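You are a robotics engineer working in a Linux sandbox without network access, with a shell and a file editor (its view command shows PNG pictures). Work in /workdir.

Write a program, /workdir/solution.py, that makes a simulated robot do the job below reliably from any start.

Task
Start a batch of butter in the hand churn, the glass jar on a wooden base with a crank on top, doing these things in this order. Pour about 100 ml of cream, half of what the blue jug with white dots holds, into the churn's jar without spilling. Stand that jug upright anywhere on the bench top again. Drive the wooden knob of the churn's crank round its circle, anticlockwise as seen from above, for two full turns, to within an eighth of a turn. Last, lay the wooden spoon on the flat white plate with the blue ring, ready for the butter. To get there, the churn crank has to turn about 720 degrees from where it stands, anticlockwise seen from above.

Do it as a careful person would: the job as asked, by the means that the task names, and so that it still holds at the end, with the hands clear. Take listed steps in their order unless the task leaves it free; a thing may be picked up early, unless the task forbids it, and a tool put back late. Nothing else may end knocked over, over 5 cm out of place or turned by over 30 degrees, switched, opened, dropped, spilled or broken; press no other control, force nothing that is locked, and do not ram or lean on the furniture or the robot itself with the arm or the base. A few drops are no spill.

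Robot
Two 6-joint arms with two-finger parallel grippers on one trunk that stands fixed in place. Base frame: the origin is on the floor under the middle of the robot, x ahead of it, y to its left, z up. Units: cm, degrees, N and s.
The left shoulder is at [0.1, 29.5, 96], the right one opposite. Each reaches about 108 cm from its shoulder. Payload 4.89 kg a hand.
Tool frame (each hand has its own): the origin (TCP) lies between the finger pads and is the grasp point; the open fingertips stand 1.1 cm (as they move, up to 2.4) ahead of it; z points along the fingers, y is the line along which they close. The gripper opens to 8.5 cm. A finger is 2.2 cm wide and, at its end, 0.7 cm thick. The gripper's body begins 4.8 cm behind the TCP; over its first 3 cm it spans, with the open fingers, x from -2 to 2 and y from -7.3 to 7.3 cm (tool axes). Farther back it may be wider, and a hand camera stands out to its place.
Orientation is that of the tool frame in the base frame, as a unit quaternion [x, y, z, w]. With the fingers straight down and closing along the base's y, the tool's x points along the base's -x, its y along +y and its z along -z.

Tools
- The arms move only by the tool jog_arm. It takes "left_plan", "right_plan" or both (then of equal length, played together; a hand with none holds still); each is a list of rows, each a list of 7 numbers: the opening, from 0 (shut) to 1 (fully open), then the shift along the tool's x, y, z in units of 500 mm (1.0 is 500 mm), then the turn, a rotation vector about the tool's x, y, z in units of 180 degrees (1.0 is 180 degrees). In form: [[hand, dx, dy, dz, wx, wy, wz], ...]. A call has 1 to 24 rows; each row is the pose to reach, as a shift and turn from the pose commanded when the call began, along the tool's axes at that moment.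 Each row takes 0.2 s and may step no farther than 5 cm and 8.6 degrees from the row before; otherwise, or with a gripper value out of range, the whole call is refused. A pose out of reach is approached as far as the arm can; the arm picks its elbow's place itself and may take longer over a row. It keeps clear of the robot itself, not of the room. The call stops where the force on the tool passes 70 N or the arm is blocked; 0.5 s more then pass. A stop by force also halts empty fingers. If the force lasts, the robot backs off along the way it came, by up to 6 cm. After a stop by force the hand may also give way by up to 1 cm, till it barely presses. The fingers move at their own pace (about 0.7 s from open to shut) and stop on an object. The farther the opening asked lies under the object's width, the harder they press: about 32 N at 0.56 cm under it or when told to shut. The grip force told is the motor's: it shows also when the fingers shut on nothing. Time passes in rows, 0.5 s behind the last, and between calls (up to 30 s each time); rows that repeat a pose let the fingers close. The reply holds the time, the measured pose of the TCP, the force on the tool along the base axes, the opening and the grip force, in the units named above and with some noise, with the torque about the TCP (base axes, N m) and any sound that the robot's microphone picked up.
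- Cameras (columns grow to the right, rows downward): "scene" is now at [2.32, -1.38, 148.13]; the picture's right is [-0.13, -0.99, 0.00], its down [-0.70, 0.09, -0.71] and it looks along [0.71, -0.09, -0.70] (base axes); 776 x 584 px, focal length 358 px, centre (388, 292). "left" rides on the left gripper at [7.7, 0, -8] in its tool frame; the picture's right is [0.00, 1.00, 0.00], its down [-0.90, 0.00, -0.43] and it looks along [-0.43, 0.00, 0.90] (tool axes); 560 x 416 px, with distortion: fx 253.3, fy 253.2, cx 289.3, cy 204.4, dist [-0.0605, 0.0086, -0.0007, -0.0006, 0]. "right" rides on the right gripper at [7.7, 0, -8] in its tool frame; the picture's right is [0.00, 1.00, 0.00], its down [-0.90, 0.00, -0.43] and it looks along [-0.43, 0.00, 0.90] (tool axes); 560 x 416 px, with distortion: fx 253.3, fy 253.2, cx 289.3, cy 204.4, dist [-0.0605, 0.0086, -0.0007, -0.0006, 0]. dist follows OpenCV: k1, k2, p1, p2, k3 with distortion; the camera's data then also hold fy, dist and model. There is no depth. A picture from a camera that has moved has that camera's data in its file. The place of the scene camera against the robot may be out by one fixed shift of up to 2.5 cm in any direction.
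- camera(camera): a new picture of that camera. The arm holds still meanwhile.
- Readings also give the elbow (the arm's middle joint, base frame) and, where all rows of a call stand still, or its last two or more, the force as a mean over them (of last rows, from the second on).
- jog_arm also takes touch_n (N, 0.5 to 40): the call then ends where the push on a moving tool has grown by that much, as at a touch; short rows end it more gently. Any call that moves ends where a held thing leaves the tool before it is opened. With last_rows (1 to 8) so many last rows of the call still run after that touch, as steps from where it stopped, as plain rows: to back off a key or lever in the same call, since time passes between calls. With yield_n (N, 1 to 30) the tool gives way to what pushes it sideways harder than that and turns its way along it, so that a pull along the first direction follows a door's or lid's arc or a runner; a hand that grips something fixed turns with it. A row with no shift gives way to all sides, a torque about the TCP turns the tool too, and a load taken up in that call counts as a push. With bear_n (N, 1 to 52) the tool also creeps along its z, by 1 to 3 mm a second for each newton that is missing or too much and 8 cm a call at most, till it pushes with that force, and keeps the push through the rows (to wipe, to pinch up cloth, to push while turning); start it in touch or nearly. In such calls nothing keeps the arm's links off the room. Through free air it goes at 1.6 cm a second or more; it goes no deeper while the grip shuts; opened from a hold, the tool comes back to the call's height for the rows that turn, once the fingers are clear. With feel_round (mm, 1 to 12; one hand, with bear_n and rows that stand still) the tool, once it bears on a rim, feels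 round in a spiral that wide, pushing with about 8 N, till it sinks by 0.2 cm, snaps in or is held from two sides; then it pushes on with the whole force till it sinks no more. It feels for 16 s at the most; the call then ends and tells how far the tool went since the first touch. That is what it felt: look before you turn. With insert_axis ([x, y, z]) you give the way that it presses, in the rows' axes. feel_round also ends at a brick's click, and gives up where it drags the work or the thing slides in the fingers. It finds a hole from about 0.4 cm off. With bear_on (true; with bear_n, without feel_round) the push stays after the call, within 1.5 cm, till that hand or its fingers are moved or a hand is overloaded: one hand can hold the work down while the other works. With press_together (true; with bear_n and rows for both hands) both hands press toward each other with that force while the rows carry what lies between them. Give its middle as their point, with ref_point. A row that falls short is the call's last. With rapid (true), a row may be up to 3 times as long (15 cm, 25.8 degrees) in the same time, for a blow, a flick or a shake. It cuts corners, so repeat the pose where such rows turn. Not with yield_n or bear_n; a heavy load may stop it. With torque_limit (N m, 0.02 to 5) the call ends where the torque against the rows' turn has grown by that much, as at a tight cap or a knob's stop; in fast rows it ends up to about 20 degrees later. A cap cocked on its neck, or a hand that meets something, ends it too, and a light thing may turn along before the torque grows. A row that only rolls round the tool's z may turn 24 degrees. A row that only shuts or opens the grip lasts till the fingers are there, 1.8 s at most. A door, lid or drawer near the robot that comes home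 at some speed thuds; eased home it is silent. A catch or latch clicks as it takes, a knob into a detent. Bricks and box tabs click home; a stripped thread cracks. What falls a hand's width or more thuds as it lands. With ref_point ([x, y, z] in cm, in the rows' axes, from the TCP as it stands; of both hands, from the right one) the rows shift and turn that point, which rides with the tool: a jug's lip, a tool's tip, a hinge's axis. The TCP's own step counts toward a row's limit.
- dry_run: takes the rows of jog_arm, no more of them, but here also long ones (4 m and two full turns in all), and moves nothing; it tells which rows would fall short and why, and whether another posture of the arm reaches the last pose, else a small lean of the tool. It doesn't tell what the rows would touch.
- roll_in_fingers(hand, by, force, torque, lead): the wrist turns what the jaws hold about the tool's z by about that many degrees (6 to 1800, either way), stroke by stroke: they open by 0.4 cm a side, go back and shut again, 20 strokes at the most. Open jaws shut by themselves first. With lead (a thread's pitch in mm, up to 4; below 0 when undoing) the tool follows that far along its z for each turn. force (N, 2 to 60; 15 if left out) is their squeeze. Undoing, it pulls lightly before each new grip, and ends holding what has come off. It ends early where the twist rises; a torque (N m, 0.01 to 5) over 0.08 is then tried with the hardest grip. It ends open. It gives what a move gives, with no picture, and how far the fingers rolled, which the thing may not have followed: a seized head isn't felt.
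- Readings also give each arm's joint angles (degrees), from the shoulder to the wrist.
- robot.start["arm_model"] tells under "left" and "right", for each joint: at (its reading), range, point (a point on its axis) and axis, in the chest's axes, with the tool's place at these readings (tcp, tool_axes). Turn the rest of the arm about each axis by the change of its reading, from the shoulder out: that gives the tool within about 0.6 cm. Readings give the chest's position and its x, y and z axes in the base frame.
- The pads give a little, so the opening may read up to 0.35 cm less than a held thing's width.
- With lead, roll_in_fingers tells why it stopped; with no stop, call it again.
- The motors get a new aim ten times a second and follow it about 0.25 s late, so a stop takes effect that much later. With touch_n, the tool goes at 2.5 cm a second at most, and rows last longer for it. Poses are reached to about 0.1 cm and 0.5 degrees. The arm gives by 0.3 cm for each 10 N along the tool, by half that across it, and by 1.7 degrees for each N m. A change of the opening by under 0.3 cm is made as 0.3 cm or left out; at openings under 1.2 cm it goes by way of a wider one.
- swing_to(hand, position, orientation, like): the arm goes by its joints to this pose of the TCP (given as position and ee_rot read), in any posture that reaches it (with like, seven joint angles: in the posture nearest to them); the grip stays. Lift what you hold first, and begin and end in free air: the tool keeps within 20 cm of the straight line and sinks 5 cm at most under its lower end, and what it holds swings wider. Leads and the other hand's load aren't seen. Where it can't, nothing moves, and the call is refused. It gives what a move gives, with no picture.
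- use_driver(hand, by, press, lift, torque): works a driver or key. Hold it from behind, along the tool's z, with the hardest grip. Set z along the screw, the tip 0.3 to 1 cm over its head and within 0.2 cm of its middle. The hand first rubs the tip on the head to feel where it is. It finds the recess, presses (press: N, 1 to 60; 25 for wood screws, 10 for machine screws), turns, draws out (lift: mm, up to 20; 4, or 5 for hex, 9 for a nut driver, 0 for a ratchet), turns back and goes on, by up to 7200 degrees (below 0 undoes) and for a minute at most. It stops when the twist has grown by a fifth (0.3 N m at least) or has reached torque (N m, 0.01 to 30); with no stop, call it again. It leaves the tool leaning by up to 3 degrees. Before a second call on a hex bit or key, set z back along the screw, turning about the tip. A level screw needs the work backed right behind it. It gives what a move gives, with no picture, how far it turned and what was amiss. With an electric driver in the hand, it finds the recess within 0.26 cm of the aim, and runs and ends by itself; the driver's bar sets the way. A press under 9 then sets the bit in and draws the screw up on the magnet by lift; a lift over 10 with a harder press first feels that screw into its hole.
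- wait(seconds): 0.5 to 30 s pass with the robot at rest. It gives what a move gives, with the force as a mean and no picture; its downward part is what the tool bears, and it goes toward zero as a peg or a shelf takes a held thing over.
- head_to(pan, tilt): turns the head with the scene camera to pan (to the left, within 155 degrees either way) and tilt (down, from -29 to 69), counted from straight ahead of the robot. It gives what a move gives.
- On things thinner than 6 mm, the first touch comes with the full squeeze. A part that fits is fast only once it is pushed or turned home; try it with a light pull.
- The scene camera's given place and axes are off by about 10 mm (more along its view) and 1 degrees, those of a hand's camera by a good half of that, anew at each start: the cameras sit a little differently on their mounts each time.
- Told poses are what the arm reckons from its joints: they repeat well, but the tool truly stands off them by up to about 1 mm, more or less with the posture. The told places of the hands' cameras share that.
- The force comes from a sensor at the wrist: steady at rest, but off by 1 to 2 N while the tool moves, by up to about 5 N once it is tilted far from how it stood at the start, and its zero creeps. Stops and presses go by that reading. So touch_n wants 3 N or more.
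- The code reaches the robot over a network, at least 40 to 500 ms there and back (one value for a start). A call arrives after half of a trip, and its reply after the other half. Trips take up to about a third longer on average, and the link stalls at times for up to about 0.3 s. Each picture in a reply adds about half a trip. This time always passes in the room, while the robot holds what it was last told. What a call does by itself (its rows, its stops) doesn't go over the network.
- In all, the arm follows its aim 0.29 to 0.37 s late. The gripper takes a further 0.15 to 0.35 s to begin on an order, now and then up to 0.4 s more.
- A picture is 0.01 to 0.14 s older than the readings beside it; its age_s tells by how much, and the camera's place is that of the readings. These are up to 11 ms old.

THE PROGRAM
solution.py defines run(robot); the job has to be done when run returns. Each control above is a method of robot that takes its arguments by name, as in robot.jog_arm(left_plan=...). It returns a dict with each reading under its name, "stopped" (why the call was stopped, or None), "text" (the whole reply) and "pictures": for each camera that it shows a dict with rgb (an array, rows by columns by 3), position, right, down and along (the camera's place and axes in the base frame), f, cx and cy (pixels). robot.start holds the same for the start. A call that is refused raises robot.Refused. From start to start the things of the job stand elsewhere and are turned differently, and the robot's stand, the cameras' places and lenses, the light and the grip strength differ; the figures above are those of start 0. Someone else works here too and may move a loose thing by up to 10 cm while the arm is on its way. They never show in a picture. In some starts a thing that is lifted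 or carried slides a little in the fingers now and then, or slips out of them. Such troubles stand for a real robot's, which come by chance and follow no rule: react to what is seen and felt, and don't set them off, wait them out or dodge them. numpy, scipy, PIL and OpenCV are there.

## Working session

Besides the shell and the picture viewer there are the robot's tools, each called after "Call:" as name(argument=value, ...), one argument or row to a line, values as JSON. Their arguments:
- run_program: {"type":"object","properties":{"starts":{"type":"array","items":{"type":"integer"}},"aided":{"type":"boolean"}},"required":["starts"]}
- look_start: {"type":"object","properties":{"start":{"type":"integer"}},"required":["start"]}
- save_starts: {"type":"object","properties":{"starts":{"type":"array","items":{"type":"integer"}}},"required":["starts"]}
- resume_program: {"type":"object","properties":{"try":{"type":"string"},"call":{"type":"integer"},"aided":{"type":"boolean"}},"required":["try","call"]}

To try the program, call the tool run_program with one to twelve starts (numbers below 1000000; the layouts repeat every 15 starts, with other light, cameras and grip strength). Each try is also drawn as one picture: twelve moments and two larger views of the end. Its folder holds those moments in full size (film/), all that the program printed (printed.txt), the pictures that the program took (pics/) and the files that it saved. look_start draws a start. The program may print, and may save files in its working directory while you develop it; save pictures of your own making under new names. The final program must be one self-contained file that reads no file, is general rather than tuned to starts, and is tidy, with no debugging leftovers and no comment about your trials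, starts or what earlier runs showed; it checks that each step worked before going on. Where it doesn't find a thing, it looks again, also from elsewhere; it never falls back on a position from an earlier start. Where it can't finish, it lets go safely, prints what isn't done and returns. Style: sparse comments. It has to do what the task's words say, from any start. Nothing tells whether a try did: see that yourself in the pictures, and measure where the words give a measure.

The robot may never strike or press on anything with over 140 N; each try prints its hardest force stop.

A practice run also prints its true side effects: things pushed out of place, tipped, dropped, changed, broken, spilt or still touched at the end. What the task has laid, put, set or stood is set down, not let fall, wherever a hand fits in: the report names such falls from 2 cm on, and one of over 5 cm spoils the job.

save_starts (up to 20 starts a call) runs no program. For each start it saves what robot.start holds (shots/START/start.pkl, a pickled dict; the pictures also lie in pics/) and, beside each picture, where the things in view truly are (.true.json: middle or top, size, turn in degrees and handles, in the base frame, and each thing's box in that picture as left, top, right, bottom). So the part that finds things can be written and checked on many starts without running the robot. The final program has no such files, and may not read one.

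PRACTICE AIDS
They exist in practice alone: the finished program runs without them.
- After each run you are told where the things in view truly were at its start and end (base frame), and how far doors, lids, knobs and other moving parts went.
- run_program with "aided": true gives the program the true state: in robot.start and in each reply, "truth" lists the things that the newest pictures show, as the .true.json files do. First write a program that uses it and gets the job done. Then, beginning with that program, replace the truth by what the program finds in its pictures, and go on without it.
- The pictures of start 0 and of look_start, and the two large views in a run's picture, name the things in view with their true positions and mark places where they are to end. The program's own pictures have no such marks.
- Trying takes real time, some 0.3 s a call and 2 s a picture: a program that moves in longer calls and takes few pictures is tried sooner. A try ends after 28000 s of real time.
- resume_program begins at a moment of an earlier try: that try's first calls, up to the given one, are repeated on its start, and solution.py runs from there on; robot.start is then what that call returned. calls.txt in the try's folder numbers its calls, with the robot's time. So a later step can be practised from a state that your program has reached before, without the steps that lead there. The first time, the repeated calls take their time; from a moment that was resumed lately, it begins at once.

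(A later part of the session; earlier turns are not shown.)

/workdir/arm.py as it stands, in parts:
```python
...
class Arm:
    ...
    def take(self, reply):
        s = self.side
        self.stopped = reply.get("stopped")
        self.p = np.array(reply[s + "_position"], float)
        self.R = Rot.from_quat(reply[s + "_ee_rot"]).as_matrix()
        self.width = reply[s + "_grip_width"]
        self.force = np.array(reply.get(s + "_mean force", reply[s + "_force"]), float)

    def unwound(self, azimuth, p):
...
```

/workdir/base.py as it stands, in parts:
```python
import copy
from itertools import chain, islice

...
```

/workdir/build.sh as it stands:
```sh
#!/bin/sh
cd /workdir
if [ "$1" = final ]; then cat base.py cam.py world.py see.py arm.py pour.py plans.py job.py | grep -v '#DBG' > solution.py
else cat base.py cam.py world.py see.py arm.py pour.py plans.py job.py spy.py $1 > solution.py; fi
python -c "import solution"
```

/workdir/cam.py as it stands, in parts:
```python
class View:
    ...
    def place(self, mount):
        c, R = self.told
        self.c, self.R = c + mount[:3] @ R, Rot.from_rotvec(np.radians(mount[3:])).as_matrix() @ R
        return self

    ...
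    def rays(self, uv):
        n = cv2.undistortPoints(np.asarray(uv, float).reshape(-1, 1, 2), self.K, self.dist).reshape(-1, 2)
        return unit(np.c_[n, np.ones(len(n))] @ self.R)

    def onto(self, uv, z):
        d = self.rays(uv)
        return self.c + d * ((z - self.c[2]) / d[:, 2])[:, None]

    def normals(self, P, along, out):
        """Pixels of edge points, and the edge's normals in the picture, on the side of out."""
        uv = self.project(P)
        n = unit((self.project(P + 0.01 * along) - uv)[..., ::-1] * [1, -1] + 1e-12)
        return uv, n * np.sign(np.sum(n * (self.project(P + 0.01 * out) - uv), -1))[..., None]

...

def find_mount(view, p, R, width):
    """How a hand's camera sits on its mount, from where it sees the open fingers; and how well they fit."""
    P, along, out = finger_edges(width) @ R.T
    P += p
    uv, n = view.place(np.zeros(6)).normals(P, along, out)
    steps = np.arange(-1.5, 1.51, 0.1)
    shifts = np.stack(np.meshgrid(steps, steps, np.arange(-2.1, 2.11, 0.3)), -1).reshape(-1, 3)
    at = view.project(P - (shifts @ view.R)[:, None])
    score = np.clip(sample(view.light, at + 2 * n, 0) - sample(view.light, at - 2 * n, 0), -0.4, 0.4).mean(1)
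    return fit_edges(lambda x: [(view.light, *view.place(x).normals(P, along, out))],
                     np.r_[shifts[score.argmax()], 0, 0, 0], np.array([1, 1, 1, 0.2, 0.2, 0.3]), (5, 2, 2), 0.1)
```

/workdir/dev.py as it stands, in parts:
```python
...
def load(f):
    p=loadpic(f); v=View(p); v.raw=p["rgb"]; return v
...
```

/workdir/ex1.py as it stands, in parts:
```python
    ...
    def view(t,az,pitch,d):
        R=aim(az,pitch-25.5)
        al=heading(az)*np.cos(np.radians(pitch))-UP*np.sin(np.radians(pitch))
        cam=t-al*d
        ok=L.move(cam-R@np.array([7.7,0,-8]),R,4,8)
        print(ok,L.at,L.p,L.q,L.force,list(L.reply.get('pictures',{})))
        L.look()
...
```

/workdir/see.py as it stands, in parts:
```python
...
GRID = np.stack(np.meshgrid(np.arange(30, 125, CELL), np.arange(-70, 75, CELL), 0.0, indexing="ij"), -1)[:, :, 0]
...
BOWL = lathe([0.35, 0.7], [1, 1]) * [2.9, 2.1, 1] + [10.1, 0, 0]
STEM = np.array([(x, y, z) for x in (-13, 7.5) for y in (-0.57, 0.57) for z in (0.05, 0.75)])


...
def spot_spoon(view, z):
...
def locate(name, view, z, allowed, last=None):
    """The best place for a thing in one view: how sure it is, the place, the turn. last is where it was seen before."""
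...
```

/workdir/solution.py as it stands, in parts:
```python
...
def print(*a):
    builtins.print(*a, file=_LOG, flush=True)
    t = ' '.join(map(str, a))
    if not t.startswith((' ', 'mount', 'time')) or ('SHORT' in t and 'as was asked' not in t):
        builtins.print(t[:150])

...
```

Call:
run_program(
  starts=[12,6,7,8,9],
  aided=true,
)

```text
start 12: the program ran to its end; ended at 87 s after 50 calls; force stops 0; side effects: none; picture: runs/019_start12/film.png
truly, at the start (base frame, cm): coffee bean jug middle [64.1, 4.4, 84.5], turned -169.0 degrees; churn jar middle [83.0, 10.0, 89.3], turned -90.0 degrees; dairy bench top [74.0, -32.0, 80.0], turned -90.0 degrees; churn crank middle [83.0, 6.9, 98.8], turned to 0.0 degrees (shut 0.0, open 360.0); butter spoon middle [70.5, 27.8, 80.4], turned 93.0 degrees; plate middle [68.7, -26.7, 81.2], turned 72.0 degrees
truly, at the end (base frame, cm): coffee bean jug middle [64.1, 4.4, 84.5], turned -169.0 degrees; churn jar middle [83.0, 10.0, 89.3], turned -90.0 degrees; dairy bench top [74.0, -32.0, 80.0], turned -90.0 degrees; churn crank middle [83.0, 6.9, 98.8], turned to 0.0 degrees (shut 0.0, open 360.0); butter spoon middle [68.5, -26.9, 82.8], turned 108.0 degrees; plate middle [68.7, -26.7, 81.2], turned 72.0 degrees; separator cock middle [70.3, 59.6, 112.2], turned to 0.0 degrees (shut 0.0, open 90.0); incubator knob middle [71.7, -62.0, 107.5], turned to 0.0 degrees (shut 0.0, open 200.0)
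truly, parts that move: churn crank turns from 0 (shut) to 360 (open) degrees: 0 at the start, 0 to 0 on the way, 0 at the end; incubator knob turns from 0 (shut) to 200 (open) degrees: 0 at the start, 0 to 0 on the way, 0 at the end; separator crank turns from 0 (shut) to 360 (open) degrees: 0 at the start, 0 to 0 on the way, 0 at the end; separator cock turns from 0 (shut) to 90 (open) degrees: 0 at the start, 0 to 0 on the way, 0 at the end; first dairy drawer slides from 0 (shut) to 374 (open) mm: -0 at the start, -0 to -0 on the way, -0 at the end; second dairy drawer slides from 0 (shut) to 374 (open) mm: -0 at the start, -0 to -0 on the way, -0 at the end; cheese press lever turns from 0 (shut) to 108 (open) degrees: -0 at the start, -0 to -0 on the way, -0 at the end; third dairy drawer slides from 0 (shut) to 374 (open) mm: 0 at the start, 0 to 0 on the way, 0 at the end
wide jug True
wide plate True
wide spoon True
wide jug True
wide plate True
wide spoon True
wide jug True
wide plate True
wide spoon True
spoon 54.6 cm from the middle of the plate
spoon 0.4 cm from the middle of the plate

start 6: the program ran to its end; ended at 86 s after 49 calls; force stops 0; side effects: none; picture: runs/019_start6/film.png
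truly, at the start (base frame, cm): coffee bean jug middle [57.3, 32.0, 84.5], turned 28.0 degrees; churn jar middle [83.0, 15.0, 89.3], turned -90.0 degrees; dairy bench top [74.0, -27.0, 80.0], turned -90.0 degrees; churn crank middle [83.0, 11.9, 98.8], turned to 0.0 degrees (shut 0.0, open 360.0); butter spoon middle [55.5, 13.6, 80.4], turned 18.0 degrees; plate middle [73.6, -8.6, 81.2], turned 179.0 degrees
truly, at the end (base frame, cm): coffee bean jug middle [57.3, 32.0, 84.5], turned 28.0 degrees; churn jar middle [83.0, 15.0, 89.3], turned -90.0 degrees; dairy bench top [74.0, -27.0, 80.0], turned -90.0 degrees; churn crank middle [83.0, 11.9, 98.8], turned to 0.0 degrees (shut 0.0, open 360.0); butter spoon middle [73.5, -8.5, 82.8], turned 18.0 degrees; plate middle [73.6, -8.6, 81.2], turned 179.0 degrees; separator cock middle [70.3, 64.6, 112.2], turned to 0.0 degrees (shut 0.0, open 90.0); incubator knob middle [71.7, -57.0, 107.5], turned to 0.0 degrees (shut 0.0, open 200.0)
truly, parts that move: churn crank turns from 0 (shut) to 360 (open) degrees: 0 at the start, 0 to 0 on the way, 0 at the end; incubator knob turns from 0 (shut) to 200 (open) degrees: 0 at the start, 0 to 0 on the way, 0 at the end; separator crank turns from 0 (shut) to 360 (open) degrees: 0 at the start, 0 to 0 on the way, 0 at the end; separator cock turns from 0 (shut) to 90 (open) degrees: 0 at the start, 0 to 0 on the way, 0 at the end; second dairy drawer slides from 0 (shut) to 374 (open) mm: -0 at the start, -0 to -0 on the way, -0 at the end; cheese press lever turns from 0 (shut) to 108 (open) degrees: -0 at the start, -0 to -0 on the way, -0 at the end
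wide jug True
wide plate True
wide spoon True
wide jug True
wide plate True
wide spoon True
wide jug True
wide plate True
wide spoon True
spoon 28.5 cm from the middle of the plate
spoon 0.2 cm from the middle of the plate

start 7: the program ran to its end; ended at 88 s after 50 calls; force stops 0; side effects: none; picture: runs/019_start7/film.png
truly, at the start (base frame, cm): coffee bean jug middle [75.6, 33.6, 84.5], turned -67.0 degrees; churn jar middle [93.0, 10.0, 89.3], turned -90.0 degrees; dairy bench top [84.0, -32.0, 80.0], turned -90.0 degrees; churn crank middle [93.0, 6.9, 98.8], turned to 0.0 degrees (shut 0.0, open 360.0); butter spoon middle [63.7, 8.4, 80.4], turned -2.0 degrees; plate middle [88.7, -12.0, 81.2], turned 79.0 degrees
truly, at the end (base frame, cm): coffee bean jug middle [75.6, 33.6, 84.5], turned -67.0 degrees; churn jar middle [93.0, 10.0, 89.3], turned -90.0 degrees; dairy bench top [84.0, -32.0, 80.0], turned -90.0 degrees; churn crank middle [93.0, 6.9, 98.8], turned to 0.0 degrees (shut 0.0, open 360.0); butter spoon middle [88.4, -11.8, 82.8], turned -2.0 degrees; plate middle [88.7, -12.0, 81.2], turned 79.0 degrees
truly, parts that move: churn crank turns from 0 (shut) to 360 (open) degrees: 0 at the start, 0 to 0 on the way, 0 at the end; separator crank turns from 0 (shut) to 360 (open) degrees: 0 at the start, 0 to 0 on the way, 0 at the end; separator cock turns from 0 (shut) to 90 (open) degrees: 0 at the start, 0 to 0 on the way, 0 at the end; second dairy drawer slides from 0 (shut) to 374 (open) mm: -0 at the start, -0 to -0 on the way, -0 at the end; cheese press lever turns from 0 (shut) to 108 (open) degrees: -0 at the start, -0 to -0 on the way, -0 at the end
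wide jug True
wide plate True
wide spoon True
wide jug True
wide plate True
wide spoon True
wide jug True
wide plate True
wide spoon True
spoon 32.1 cm from the middle of the plate
spoon 0.2 cm from the middle of the plate

start 8: the program ran to its end; ended at 75 s after 49 calls; force stops 0; side effects: none; picture: runs/019_start8/film.png
truly, at the start (base frame, cm): coffee bean jug middle [70.4, 39.2, 84.5], turned 144.0 degrees; churn jar middle [88.0, 10.0, 89.3], turned -90.0 degrees; dairy bench top [79.0, -32.0, 80.0], turned -90.0 degrees; churn crank middle [88.0, 6.9, 98.8], turned to 0.0 degrees (shut 0.0, open 360.0); butter spoon middle [62.3, 24.8, 80.4], turned 10.0 degrees; plate middle [61.0, -6.8, 81.2], turned 25.0 degrees
truly, at the end (base frame, cm): coffee bean jug middle [70.4, 39.2, 84.5], turned 144.0 degrees; churn jar middle [88.0, 10.0, 89.3], turned -90.0 degrees; dairy bench top [79.0, -32.0, 80.0], turned -90.0 degrees; churn crank middle [88.0, 6.9, 98.8], turned to 0.0 degrees (shut 0.0, open 360.0); butter spoon middle [61.1, -6.3, 82.8], turned 11.0 degrees; plate middle [61.0, -6.8, 81.2], turned 25.0 degrees; separator cock middle [75.3, 59.6, 112.2], turned to 0.0 degrees (shut 0.0, open 90.0)
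truly, parts that move: churn crank turns from 0 (shut) to 360 (open) degrees: 0 at the start, 0 to 0 on the way, 0 at the end; separator crank turns from 0 (shut) to 360 (open) degrees: 0 at the start, 0 to 0 on the way, 0 at the end; separator cock turns from 0 (shut) to 90 (open) degrees: 0 at the start, 0 to 0 on the way, 0 at the end; incubator knob turns from 0 (shut) to 200 (open) degrees: 0 at the start, 0 to 0 on the way, 0 at the end; second dairy drawer slides from 0 (shut) to 374 (open) mm: -0 at the start, -0 to -0 on the way, -0 at the end; first dairy drawer slides from 0 (shut) to 374 (open) mm: -0 at the start, -0 to -0 on the way, -0 at the end
wide jug True
wide plate True
wide spoon True
wide jug True
wide plate True
wide spoon True
wide jug True
wide plate True
wide spoon True
spoon 31.3 cm from the middle of the plate
spoon 0.4 cm from the middle of the plate

start 9: the program ran to its end; ended at 116 s after 66 calls; force stops 0; side effects: none; picture: runs/019_start9/film.png
truly, at the start (base frame, cm): coffee bean jug middle [82.4, 32.9, 84.5], turned -144.0 degrees; churn jar middle [93.0, 10.0, 89.3], turned -90.0 degrees; dairy bench top [84.0, -32.0, 80.0], turned -90.0 degrees; churn crank middle [93.0, 6.9, 98.8], turned to 0.0 degrees (shut 0.0, open 360.0); butter spoon middle [59.9, 19.6, 80.4], turned -84.0 degrees; plate middle [81.9, -29.3, 81.2], turned 103.0 degrees
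truly, at the end (base frame, cm): coffee bean jug middle [82.4, 32.9, 84.5], turned -144.0 degrees; churn jar middle [93.0, 10.0, 89.3], turned -90.0 degrees; dairy bench top [84.0, -32.0, 80.0], turned -90.0 degrees; churn crank middle [93.0, 6.9, 98.8], turned to 0.0 degrees (shut 0.0, open 360.0); butter spoon middle [81.5, -29.9, 82.8], turned -84.0 degrees; plate middle [81.9, -29.3, 81.2], turned 103.0 degrees
truly, parts that move: churn crank turns from 0 (shut) to 360 (open) degrees: 0 at the start, 0 to 0 on the way, 0 at the end; separator crank turns from 0 (shut) to 360 (open) degrees: 0 at the start, 0 to 0 on the way, 0 at the end; separator cock turns from 0 (shut) to 90 (open) degrees: 0 at the start, 0 to 0 on the way, 0 at the end; second dairy drawer slides from 0 (shut) to 374 (open) mm: -0 at the start, -0 to -0 on the way, -0 at the end; first dairy drawer slides from 0 (shut) to 374 (open) mm: -0 at the start, -0 to -0 on the way, -0 at the end; third dairy drawer slides from 0 (shut) to 374 (open) mm: 0 at the start, 0 to 0 on the way, 0 at the end; incubator knob turns from 0 (shut) to 200 (open) degrees: 0 at the start, 0 to 0 on the way, 0 at the end; cheese press lever turns from 0 (shut) to 108 (open) degrees: -0 at the start, -0 to -0 on the way, -0 at the end
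wide jug True
wide plate True
wide spoon True
wide jug True
wide plate True
wide spoon True
wide jug True
wide plate True
wide spoon True
spoon 53.9 cm from the middle of the plate
  SHORT right 65.3 stopped in row 9 (right hand): the held thing left the tool; the commanded pose is now the measured one [64.26 -4.88 87.21] [ 81.98
spoon 40.8 cm from the middle of the plate
spoon 0.5 cm from the middle of the plate
```

```bash
cd /workdir && ./build.sh final && wc solution.py && grep -n -i -E "DBG|truth|open\(|print" solution.py; python -m pyflakes solution.py 2>&1 | head; python - <<'EOF'
import ast,re,collections
s=open('/workdir/solution.py').read()
t=ast.parse(s)
words=collections.Counter(re.findall(r'[A-Za-z_]\w*',s))
for n in ast.walk(t):
    names=[]
    if isinstance(n,(ast.FunctionDef,ast.ClassDef)): names=[n.name]
    elif isinstance(n,ast.Name) and isinstance(n.ctx,ast.Store): names=[n.id]
    elif isinstance(n,ast.Attribute) and isinstance(n.ctx,ast.Store): names=[n.attr]
    for k in names:
        if words[k]<2: print('unused',k,n.lineno)
for f in ast.walk(t):
    if isinstance(f,ast.FunctionDef):
        st={n.id for n in ast.walk(f) if isinstance(n,ast.Name) and isinstance(n.ctx,ast.Store)}|{a.arg for a in f.args.args}
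        ld={n.id for n in ast.walk(f) if isinstance(n,ast.Name) and isinstance(n.ctx,ast.Load)}
        if st-ld-{'_','self'}: print(f.name,st-ld-{'_','self'})
print(max(len(l) for l in s.split('\n')), [k for k in ('force',) if words[k]], words['force'])
EOF
```

```text
 1453  8728 66010 solution.py
1138:            print("no grip on the jug from which it can be poured")
1242:            print(trouble)
1265:            print(f"{full - left:.0f} ml of {full:.0f} ml poured")
1333:            print(f"crank turned by {done:.0f} degrees")
1411:            print(f"spoon {off:.1f} cm from the middle of the plate")
1416:                print("no way to bring the spoon to the plate")
1452:        print(f"Stopped: {trouble}. Not done: {'; '.join(name for name, _ in steps)}.")
python3.13: No module named pyflakes
unused onto 145
unused STEM 318
find_mount {'uv'}
141 ['force'] 2
```

```bash
cd /workdir && python - <<'EOF'
def edit(f,pairs):
    s=open(f).read()
    for a,b in pairs:
        assert s.count(a)==1,(f,s.count(a),a)
        s=s.replace(a,b)
    open(f,'w').write(s)
edit('base.py',[('''    def onto(self, uv, z):
        d = self.rays(uv)
        return self.c + d * ((z - self.c[2]) / d[:, 2])[:, None]

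''',''),
('import copy\n','''"""Pour half the jug's cream into the churn, stand the jug, crank two turns, lay the spoon on the plate."""
import copy
''')]) if 'def onto' in open('base.py').read() else print('not in base')
edit('cam.py',[("    uv, n = view.place(np.zeros(6)).normals(P, along, out)\n","    n = view.place(np.zeros(6)).normals(P, along, out)[1]\n")]) if 'def find_mount' in open('cam.py').read() else print('not in cam')
edit('see.py',[("STEM = np.array([(x, y, z) for x in (-13, 7.5) for y in (-0.57, 0.57) for z in (0.05, 0.75)])\n","")])
edit('arm.py',[('reply[s + "_force"]), float)\n','reply[s + "_force"]), float)  #DBG\n')])
EOF
grep -n "def onto" *.py | head -3; head -3 base.py
```

```text
not in base
cam.py:45:    def onto(self, uv, z):
solution.py:145:    def onto(self, uv, z):
import copy
from itertools import chain, islice
```

```bash
cd /workdir && python - <<'EOF'
def edit(f,pairs):
    s=open(f).read()
    for a,b in pairs:
        assert s.count(a)==1,(f,s.count(a),a)
        s=s.replace(a,b)
    open(f,'w').write(s)
edit('cam.py',[('''    def onto(self, uv, z):
        d = self.rays(uv)
        return self.c + d * ((z - self.c[2]) / d[:, 2])[:, None]

''','')])
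edit('base.py',[('import copy\n','''"""Pour half the jug's cream into the churn, stand the jug, crank two turns, lay the spoon on the plate."""
import copy
''')])
EOF
./build.sh final && grep -c DBG solution.py; cp solution.py v/final_a.py
```

```text
0
```

Call:
run_program(
  starts=[60,61,62,63,64,65,66,67],
)

```text
start 60: the program ran to its end; ended at 222 s after 91 calls; force stops 0; side effects: none; picture: runs/020_start60/film.png
truly, at the start (base frame, cm): coffee bean jug middle [78.8, 29.0, 84.5], turned 155.0 degrees; churn jar middle [93.0, 10.0, 89.3], turned -90.0 degrees; dairy bench top [84.0, -32.0, 80.0], turned -90.0 degrees; churn crank middle [93.0, 6.9, 98.8], turned to 0.0 degrees (shut 0.0, open 360.0); butter spoon middle [63.1, 8.0, 80.4], turned 169.0 degrees; plate middle [75.3, -22.1, 81.2], turned -110.0 degrees
truly, at the end (base frame, cm): coffee bean jug middle [78.8, 29.1, 84.5], turned 154.0 degrees; churn jar middle [93.0, 10.0, 89.3], turned -90.0 degrees; dairy bench top [84.0, -32.0, 80.0], turned -90.0 degrees; churn crank middle [92.9, 6.9, 98.8], turned to 717.4 degrees (shut 0.0, open 360.0); butter spoon middle [75.2, -21.9, 82.8], turned -162.0 degrees; plate middle [75.3, -22.1, 81.2], turned -110.0 degrees
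truly, parts that move: churn crank turns from 0 (shut) to 360 (open) degrees: 0 at the start, 0 to 717.4 on the way, 717.4 at the end; separator crank turns from 0 (shut) to 360 (open) degrees: 0 at the start, 0 to 0 on the way, 0 at the end; separator cock turns from 0 (shut) to 90 (open) degrees: 0 at the start, 0 to 0 on the way, 0 at the end; first dairy drawer slides from 0 (shut) to 374 (open) mm: -0 at the start, -0 to -0 on the way, -0 at the end; second dairy drawer slides from 0 (shut) to 374 (open) mm: -0 at the start, -0 to -0 on the way, -0 at the end; cheese press lever turns from 0 (shut) to 108 (open) degrees: -0 at the start, -0 to -0 on the way, -0 at the end; third dairy drawer slides from 0 (shut) to 374 (open) mm: 0 at the start, 0 to 0 on the way, 0 at the end; incubator knob turns from 0 (shut) to 200 (open) degrees: 0 at the start, 0 to 0 on the way, 0 at the end
104 ml of 201 ml poured
crank turned by 342 degrees
crank turned by 717 degrees
spoon 32.2 cm from the middle of the plate
spoon 0.4 cm from the middle of the plate

start 61: the program ran to its end; ended at 228 s after 88 calls; force stops 0; side effects: none; picture: runs/020_start61/film.png
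truly, at the start (base frame, cm): coffee bean jug middle [68.3, 32.5, 84.5], turned 71.0 degrees; churn jar middle [83.0, 10.0, 89.3], turned -90.0 degrees; dairy bench top [74.0, -32.0, 80.0], turned -90.0 degrees; churn crank middle [83.0, 6.9, 98.8], turned to 0.0 degrees (shut 0.0, open 360.0); butter spoon middle [58.2, 9.5, 80.4], turned 136.0 degrees; plate middle [71.6, -16.5, 81.2], turned -174.0 degrees
truly, at the end (base frame, cm): coffee bean jug middle [65.8, 31.4, 84.5], turned 90.0 degrees; churn jar middle [83.0, 10.0, 89.3], turned -90.0 degrees; dairy bench top [74.0, -32.0, 80.0], turned -90.0 degrees; churn crank middle [82.8, 6.9, 98.8], turned to 716.2 degrees (shut 0.0, open 360.0); butter spoon middle [71.9, -16.1, 82.8], turned -179.0 degrees; plate middle [71.6, -16.5, 81.2], turned -174.0 degrees; separator cock middle [70.3, 59.6, 112.2], turned to 0.0 degrees (shut 0.0, open 90.0); incubator knob middle [71.7, -62.0, 107.5], turned to 0.0 degrees (shut 0.0, open 200.0)
truly, parts that move: churn crank turns from 0 (shut) to 360 (open) degrees: 0 at the start, 0 to 716.2 on the way, 716.2 at the end; incubator knob turns from 0 (shut) to 200 (open) degrees: 0 at the start, 0 to 0 on the way, 0 at the end; separator crank turns from 0 (shut) to 360 (open) degrees: 0 at the start, 0 to 0 on the way, 0 at the end; separator cock turns from 0 (shut) to 90 (open) degrees: 0 at the start, 0 to 0 on the way, 0 at the end; first dairy drawer slides from 0 (shut) to 374 (open) mm: -0 at the start, -0 to -0 on the way, -0 at the end; second dairy drawer slides from 0 (shut) to 374 (open) mm: -0 at the start, -0 to -0 on the way, -0 at the end; cheese press lever turns from 0 (shut) to 108 (open) degrees: -0 at the start, -0 to -0 on the way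, -0 at the end
the jug slipped out of the fingers
94 ml of 202 ml poured
crank turned by 716 degrees
spoon 29.0 cm from the middle of the plate
spoon 0.7 cm from the middle of the plate

start 62: the program ran to its end; ended at 200 s after 73 calls; force stops 0; side effects: none; picture: runs/020_start62/film.png
truly, at the start (base frame, cm): coffee bean jug middle [57.9, 25.7, 84.5], turned 86.0 degrees; churn jar middle [93.0, 10.0, 89.3], turned -90.0 degrees; dairy bench top [84.0, -32.0, 80.0], turned -90.0 degrees; churn crank middle [93.0, 6.9, 98.8], turned to 0.0 degrees (shut 0.0, open 360.0); butter spoon middle [61.9, 8.3, 80.4], turned 39.0 degrees; plate middle [79.0, -24.8, 81.2], turned 155.0 degrees
truly, at the end (base frame, cm): coffee bean jug middle [57.9, 25.7, 84.5], turned 86.0 degrees; churn jar middle [93.0, 10.0, 89.3], turned -90.0 degrees; dairy bench top [84.0, -32.0, 80.0], turned -90.0 degrees; churn crank middle [92.9, 6.9, 98.8], turned to 718.0 degrees (shut 0.0, open 360.0); butter spoon middle [79.5, -24.0, 82.8], turned 39.0 degrees; plate middle [79.0, -24.8, 81.2], turned 155.0 degrees
truly, parts that move: churn crank turns from 0 (shut) to 360 (open) degrees: 0 at the start, 0 to 718 on the way, 718 at the end; separator crank turns from 0 (shut) to 360 (open) degrees: 0 at the start, 0 to 0 on the way, 0 at the end; separator cock turns from 0 (shut) to 90 (open) degrees: 0 at the start, 0 to 0 on the way, 0 at the end; second dairy drawer slides from 0 (shut) to 374 (open) mm: -0 at the start, -0 to -0 on the way, -0 at the end; first dairy drawer slides from 0 (shut) to 374 (open) mm: -0 at the start, -0 to -0 on the way, -0 at the end; cheese press lever turns from 0 (shut) to 108 (open) degrees: -0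 at the start, -0 to -0 on the way, -0 at the end; third dairy drawer slides from 0 (shut) to 374 (open) mm: 0 at the start, 0 to 0 on the way, 0 at the end; incubator knob turns from 0 (shut) to 200 (open) degrees: 0 at the start, 0 to 0 on the way, 0 at the end
100 ml of 199 ml poured
crank turned by 718 degrees
spoon 37.0 cm from the middle of the plate
spoon 1.1 cm from the middle of the plate

start 63: the program ran to its end; ended at 207 s after 72 calls; force stops 0; side effects: none; picture: runs/020_start63/film.png
truly, at the start (base frame, cm): coffee bean jug middle [81.3, 33.0, 84.5], turned -141.0 degrees; churn jar middle [88.0, 15.0, 89.3], turned -90.0 degrees; dairy bench top [79.0, -27.0, 80.0], turned -90.0 degrees; churn crank middle [88.0, 11.9, 98.8], turned to 0.0 degrees (shut 0.0, open 360.0); butter spoon middle [60.5, 13.4, 80.4], turned 171.0 degrees; plate middle [65.0, -24.8, 81.2], turned -122.0 degrees
truly, at the end (base frame, cm): coffee bean jug middle [81.4, 33.0, 84.5], turned -141.0 degrees; churn jar middle [88.0, 15.0, 89.3], turned -90.0 degrees; dairy bench top [79.0, -27.0, 80.0], turned -90.0 degrees; churn crank middle [87.9, 11.9, 98.8], turned to 718.8 degrees (shut 0.0, open 360.0); butter spoon middle [64.7, -25.2, 82.8], turned 155.0 degrees; plate middle [65.0, -24.8, 81.2], turned -122.0 degrees; separator cock middle [75.3, 64.6, 112.2], turned to 0.0 degrees (shut 0.0, open 90.0); incubator knob middle [76.7, -57.0, 107.5], turned to 0.0 degrees (shut 0.0, open 200.0)
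truly, parts that move: churn crank turns from 0 (shut) to 360 (open) degrees: 0 at the start, 0 to 718.8 on the way, 718.8 at the end; incubator knob turns from 0 (shut) to 200 (open) degrees: 0 at the start, 0 to 0 on the way, 0 at the end; separator crank turns from 0 (shut) to 360 (open) degrees: 0 at the start, 0 to 0 on the way, 0 at the end; separator cock turns from 0 (shut) to 90 (open) degrees: 0 at the start, 0 to 0 on the way, 0 at the end; first dairy drawer slides from 0 (shut) to 374 (open) mm: -0 at the start, -0 to -0 on the way, -0 at the end; second dairy drawer slides from 0 (shut) to 374 (open) mm: -0 at the start, -0 to -0 on the way, -0 at the end; cheese press lever turns from 0 (shut) to 108 (open) degrees: -0 at the start, -0 to -0 on the way, -0 at the end; third dairy drawer slides from 0 (shut) to 374 (open) mm: 0 at the start, 0 to 0 on the way, 0 at the end
93 ml of 202 ml poured
crank turned by 718 degrees
spoon 38.7 cm from the middle of the plate
spoon 0.5 cm from the middle of the plate

start 64: the program ran to its end; ended at 209 s after 73 calls; force stops 0; side effects: none; picture: runs/020_start64/film.png
truly, at the start (base frame, cm): coffee bean jug middle [53.6, 42.5, 84.5], turned 85.0 degrees; churn jar middle [88.0, 15.0, 89.3], turned -90.0 degrees; dairy bench top [79.0, -27.0, 80.0], turned -90.0 degrees; churn crank middle [88.0, 11.9, 98.8], turned to 0.0 degrees (shut 0.0, open 360.0); butter spoon middle [69.7, 36.5, 80.4], turned -123.0 degrees; plate middle [80.8, -7.6, 81.2], turned 64.0 degrees
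truly, at the end (base frame, cm): coffee bean jug middle [53.7, 42.5, 84.5], turned 85.0 degrees; churn jar middle [88.0, 15.0, 89.3], turned -90.0 degrees; dairy bench top [79.0, -27.0, 80.0], turned -90.0 degrees; churn crank middle [87.9, 11.9, 98.8], turned to 718.9 degrees (shut 0.0, open 360.0); butter spoon middle [80.4, -7.1, 82.8], turned 177.0 degrees; plate middle [80.8, -7.6, 81.2], turned 64.0 degrees; incubator knob middle [76.7, -57.0, 107.5], turned to 0.0 degrees (shut 0.0, open 200.0); separator cock middle [75.3, 64.6, 112.2], turned to 0.0 degrees (shut 0.0, open 90.0)
truly, parts that move: churn crank turns from 0 (shut) to 360 (open) degrees: 0 at the start, 0 to 718.9 on the way, 718.9 at the end; incubator knob turns from 0 (shut) to 200 (open) degrees: 0 at the start, 0 to 0 on the way, 0 at the end; separator crank turns from 0 (shut) to 360 (open) degrees: 0 at the start, 0 to 0 on the way, 0 at the end; separator cock turns from 0 (shut) to 90 (open) degrees: 0 at the start, 0 to 0 on the way, 0 at the end; first dairy drawer slides from 0 (shut) to 374 (open) mm: -0 at the start, -0 to -0 on the way, -0 at the end; second dairy drawer slides from 0 (shut) to 374 (open) mm: -0 at the start, -0 to -0 on the way, -0 at the end; cheese press lever turns from 0 (shut) to 108 (open) degrees: -0 at the start, -0 to -0 on the way, -0 at the end
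99 ml of 201 ml poured
crank turned by 719 degrees
spoon 45.1 cm from the middle of the plate
spoon 0.5 cm from the middle of the plate

start 65: the program ran to its end; ended at 288 s after 123 calls; force stops 0; side effects: none; picture: runs/020_start65/film.png
truly, at the start (base frame, cm): coffee bean jug middle [86.2, 24.9, 84.5], turned 36.0 degrees; churn jar middle [93.0, 5.0, 89.3], turned -90.0 degrees; dairy bench top [84.0, -37.0, 80.0], turned -90.0 degrees; churn crank middle [93.0, 1.9, 98.8], turned to 0.0 degrees (shut 0.0, open 360.0); butter spoon middle [59.3, 33.8, 80.4], turned 106.0 degrees; plate middle [69.2, -33.9, 81.2], turned -119.0 degrees
truly, at the end (base frame, cm): coffee bean jug middle [86.2, 24.8, 84.5], turned 36.0 degrees; churn jar middle [93.0, 5.0, 89.3], turned -90.0 degrees; dairy bench top [84.0, -37.0, 80.0], turned -90.0 degrees; churn crank middle [92.9, 1.9, 98.8], turned to 718.6 degrees (shut 0.0, open 360.0); butter spoon middle [59.3, 33.8, 80.4], turned 106.0 degrees; plate middle [69.2, -33.9, 81.2], turned -119.0 degrees; separator cock middle [80.3, 54.6, 112.2], turned to 0.0 degrees (shut 0.0, open 90.0)
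truly, parts that move: churn crank turns from 0 (shut) to 360 (open) degrees: 0 at the start, 0 to 718.6 on the way, 718.6 at the end; separator crank turns from 0 (shut) to 360 (open) degrees: 0 at the start, 0 to 0 on the way, 0 at the end; separator cock turns from 0 (shut) to 90 (open) degrees: 0 at the start, 0 to 0 on the way, 0 at the end; first dairy drawer slides from 0 (shut) to 374 (open) mm: -0 at the start, -0 to -0 on the way, -0 at the end; second dairy drawer slides from 0 (shut) to 374 (open) mm: -0 at the start, -0 to -0 on the way, -0 at the end; cheese press lever turns from 0 (shut) to 108 (open) degrees: -0 at the start, -0 to -0 on the way, -0 at the end
99 ml of 201 ml poured
crank turned by 719 degrees
spoon 68.1 cm from the middle of the plate
spoon 68.2 cm from the middle of the plate
spoon 68.2 cm from the middle of the plate
spoon 68.1 cm from the middle of the plate
spoon 68.2 cm from the middle of the plate
spoon 68.1 cm from the middle of the plate
spoon 68.2 cm from the middle of the plate
spoon 68.2 cm from the middle of the plate
spoon 68.2 cm from the middle of the plate
spoon 68.1 cm from the middle of the plate
spoon 68.1 cm from the middle of the plate
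spoon 68.1 cm from the middle of the plate
Stopped: the spoon did not come to lie on the plate. Not done: laying the spoon on the plate.

start 66: the program ran to its end; ended at 195 s after 80 calls; force stops 0; side effects: none; picture: runs/020_start66/film.png
truly, at the start (base frame, cm): coffee bean jug middle [57.3, 32.0, 84.5], turned 28.0 degrees; churn jar middle [83.0, 15.0, 89.3], turned -90.0 degrees; dairy bench top [74.0, -27.0, 80.0], turned -90.0 degrees; churn crank middle [83.0, 11.9, 98.8], turned to 0.0 degrees (shut 0.0, open 360.0); butter spoon middle [55.5, 13.6, 80.4], turned 18.0 degrees; plate middle [73.6, -8.6, 81.2], turned 179.0 degrees
truly, at the end (base frame, cm): coffee bean jug middle [57.4, 32.1, 84.5], turned 28.0 degrees; churn jar middle [83.0, 15.0, 89.3], turned -90.0 degrees; dairy bench top [74.0, -27.0, 80.0], turned -90.0 degrees; churn crank middle [83.0, 11.9, 98.8], turned to 720.5 degrees (shut 0.0, open 360.0); butter spoon middle [73.3, -8.5, 82.8], turned 28.0 degrees; plate middle [73.6, -8.6, 81.2], turned 179.0 degrees; separator cock middle [70.3, 64.6, 112.2], turned to 0.0 degrees (shut 0.0, open 90.0); incubator knob middle [71.7, -57.0, 107.5], turned to 0.0 degrees (shut 0.0, open 200.0)
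truly, parts that move: churn crank turns from 0 (shut) to 360 (open) degrees: 0 at the start, 0 to 720.5 on the way, 720.5 at the end; incubator knob turns from 0 (shut) to 200 (open) degrees: 0 at the start, 0 to 0 on the way, 0 at the end; separator crank turns from 0 (shut) to 360 (open) degrees: 0 at the start, 0 to 0 on the way, 0 at the end; separator cock turns from 0 (shut) to 90 (open) degrees: 0 at the start, 0 to 0 on the way, 0 at the end; first dairy drawer slides from 0 (shut) to 374 (open) mm: -0 at the start, -0 to -0 on the way, -0 at the end; second dairy drawer slides from 0 (shut) to 374 (open) mm: -0 at the start, -0 to -0 on the way, -0 at the end; cheese press lever turns from 0 (shut) to 108 (open) degrees: -0 at the start, -0 to -0 on the way, -0 at the end
99 ml of 200 ml poured
crank turned by 721 degrees
spoon 28.3 cm from the middle of the plate
spoon 20.1 cm from the middle of the plate
spoon 0.1 cm from the middle of the plate

start 67: the program ran to its end; ended at 215 s after 75 calls; force stops 0; side effects: none; picture: runs/020_start67/film.png
truly, at the start (base frame, cm): coffee bean jug middle [75.6, 33.6, 84.5], turned -67.0 degrees; churn jar middle [93.0, 10.0, 89.3], turned -90.0 degrees; dairy bench top [84.0, -32.0, 80.0], turned -90.0 degrees; churn crank middle [93.0, 6.9, 98.8], turned to 0.0 degrees (shut 0.0, open 360.0); butter spoon middle [63.7, 8.4, 80.4], turned -2.0 degrees; plate middle [88.7, -12.0, 81.2], turned 79.0 degrees
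truly, at the end (base frame, cm): coffee bean jug middle [76.0, 33.9, 84.5], turned -55.0 degrees; churn jar middle [93.0, 10.0, 89.3], turned -90.0 degrees; dairy bench top [84.0, -32.0, 80.0], turned -90.0 degrees; churn crank middle [92.9, 6.9, 98.8], turned to 718.9 degrees (shut 0.0, open 360.0); butter spoon middle [88.5, -11.6, 82.8], turned -2.0 degrees; plate middle [88.7, -12.0, 81.2], turned 79.0 degrees
truly, parts that move: churn crank turns from 0 (shut) to 360 (open) degrees: 0 at the start, 0 to 718.9 on the way, 718.9 at the end; separator crank turns from 0 (shut) to 360 (open) degrees: 0 at the start, 0 to 0 on the way, 0 at the end; separator cock turns from 0 (shut) to 90 (open) degrees: 0 at the start, 0 to 0 on the way, 0 at the end; first dairy drawer slides from 0 (shut) to 374 (open) mm: -0 at the start, -0 to -0 on the way, -0 at the end; second dairy drawer slides from 0 (shut) to 374 (open) mm: -0 at the start, -0 to -0 on the way, -0 at the end; cheese press lever turns from 0 (shut) to 108 (open) degrees: -0 at the start, -0 to -0 on the way, -0 at the end
96 ml of 200 ml poured
crank turned by 719 degrees
spoon 32.0 cm from the middle of the plate
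spoon 0.4 cm from the middle of the plate
```

```bash
cd /workdir; sed -n 50,72p runs/020_start65/calls.txt | cut -c1-200; ls runs/020_start65/pics | grep png | sed -n 22,34p; echo; sed -n 36,58p runs/020_start60/calls.txt | cut -c1-200
```

```text
50 145.2 s jog_arm
51 145.4 s camera
52 149.8 s jog_arm
53 149.9 s camera
54 151.8 s jog_arm
55 153.8 s jog_arm
56 157.0 s jog_arm
57 157.1 s camera
58 161.6 s jog_arm
59 161.7 s camera
60 163.6 s jog_arm
61 165.6 s jog_arm
62 168.8 s jog_arm
63 168.9 s camera
64 173.5 s jog_arm
65 173.6 s camera
66 175.5 s jog_arm
67 177.7 s jog_arm
68 180.9 s jog_arm
69 181.1 s camera
70 185.5 s jog_arm
71 185.6 s camera
72 187.5 s jog_arm
075_left.png
077_left.png
082_left.png
085_left.png
089_left.png
092_left.png
096_left.png
099_left.png
103_left.png
106_left.png
110_left.png
113_left.png
117_left.png

36 66.0 s jog_arm
37 68.3 s jog_arm
38 68.3 s camera
39 70.5 s jog_arm
40 72.8 s jog_arm
41 85.4 s wait
42 87.1 s jog_arm
43 87.2 s camera
44 89.9 s jog_arm
45 89.9 s camera
46 92.0 s jog_arm
47 92.1 s camera
48 94.1 s jog_arm
49 96.5 s jog_arm
50 102.5 s jog_arm
51 112.0 s jog_arm
52 121.8 s jog_arm
53 126.5 s jog_arm
54 128.4 s jog_arm
55 130.6 s jog_arm
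56 132.6 s jog_arm
57 132.6 s camera
58 134.5 s jog_arm
```

```bash
cd /workdir && ls runs/020_start65/pics | grep png | tr '\n' ' '; cat mont.py; python - <<'EOF'
from dev import *
import glob
fs=sorted(glob.glob('runs/020_start65/pics/*_left.png'))
a=cv2.imread(fs[-3]);b=cv2.imread(fs[-2]);c=cv2.imread(fs[-1])
cv2.imwrite('v/a.png',np.hstack([b,c]))
for f in fs[-2:]:
    v=load(f); print(f,v.c,locate('spoon',v,80.,np.ones(GRID.shape[:2],bool)))
    ang,sc=max(spot_spoon(v,80.),key=lambda s:s[1].max()); print(ang,sc.max(),GRID.reshape(-1,3)[sc.argmax()])
EOF
```

```text
000_left.png 000_right.png 000_scene.png 004_left.png 006_left.png 009_left.png 011_left.png 014_left.png 016_left.png 020_left.png 023_left.png 025_left.png 029_left.png 032_left.png 035_left.png 042_left.png 045_left.png 047_left.png 065_left.png 068_left.png 070_left.png 075_left.png 077_left.png 082_left.png 085_left.png 089_left.png 092_left.png 096_left.png 099_left.png 103_left.png 106_left.png 110_left.png 113_left.png 117_left.png 120_left.png 124_left.png 126_left.png 131_left.png 133_left.png 138_left.png 140_left.png 145_left.png 147_left.png import cv2,numpy as np,sys
def mont(files,out,cols=2,scale=1.0):
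    ims=[cv2.imread(f) if isinstance(f,str) else f for f in files]
    ims=[cv2.resize(i,None,fx=scale,fy=scale,interpolation=cv2.INTER_CUBIC if scale>1 else cv2.INTER_AREA) for i in ims]
    h=max(i.shape[0] for i in ims);w=max(i.shape[1] for i in ims)
    rows=(len(ims)+cols-1)//cols
    M=np.zeros((rows*h,cols*w,3),np.uint8)
    for k,i in enumerate(ims):
        M[k//cols*h:k//cols*h+i.shape[0],k%cols*w:k%cols*w+i.shape[1]]=i
    cv2.imwrite(out,M)
if __name__=='__main__':
    mont(sys.argv[4:],sys.argv[1],int(sys.argv[2]),float(sys.argv[3]))
runs/020_start65/pics/145_left.png [ 42.44  36.34 112.15] (np.float64(0.8300654493710574), array([58.37, 33.48, 79.98]), np.float64(105.83261082209646))
104.0 0.9566856 [58.4 33.6  0. ]
runs/020_start65/pics/147_left.png [55.88 45.7  97.53] (np.float64(0.369080414666849), array([60.42, 28.8 , 80.01]), np.float64(285.9667287736813))
284.0 0.6435248 [60.4 28.8  0. ]
```

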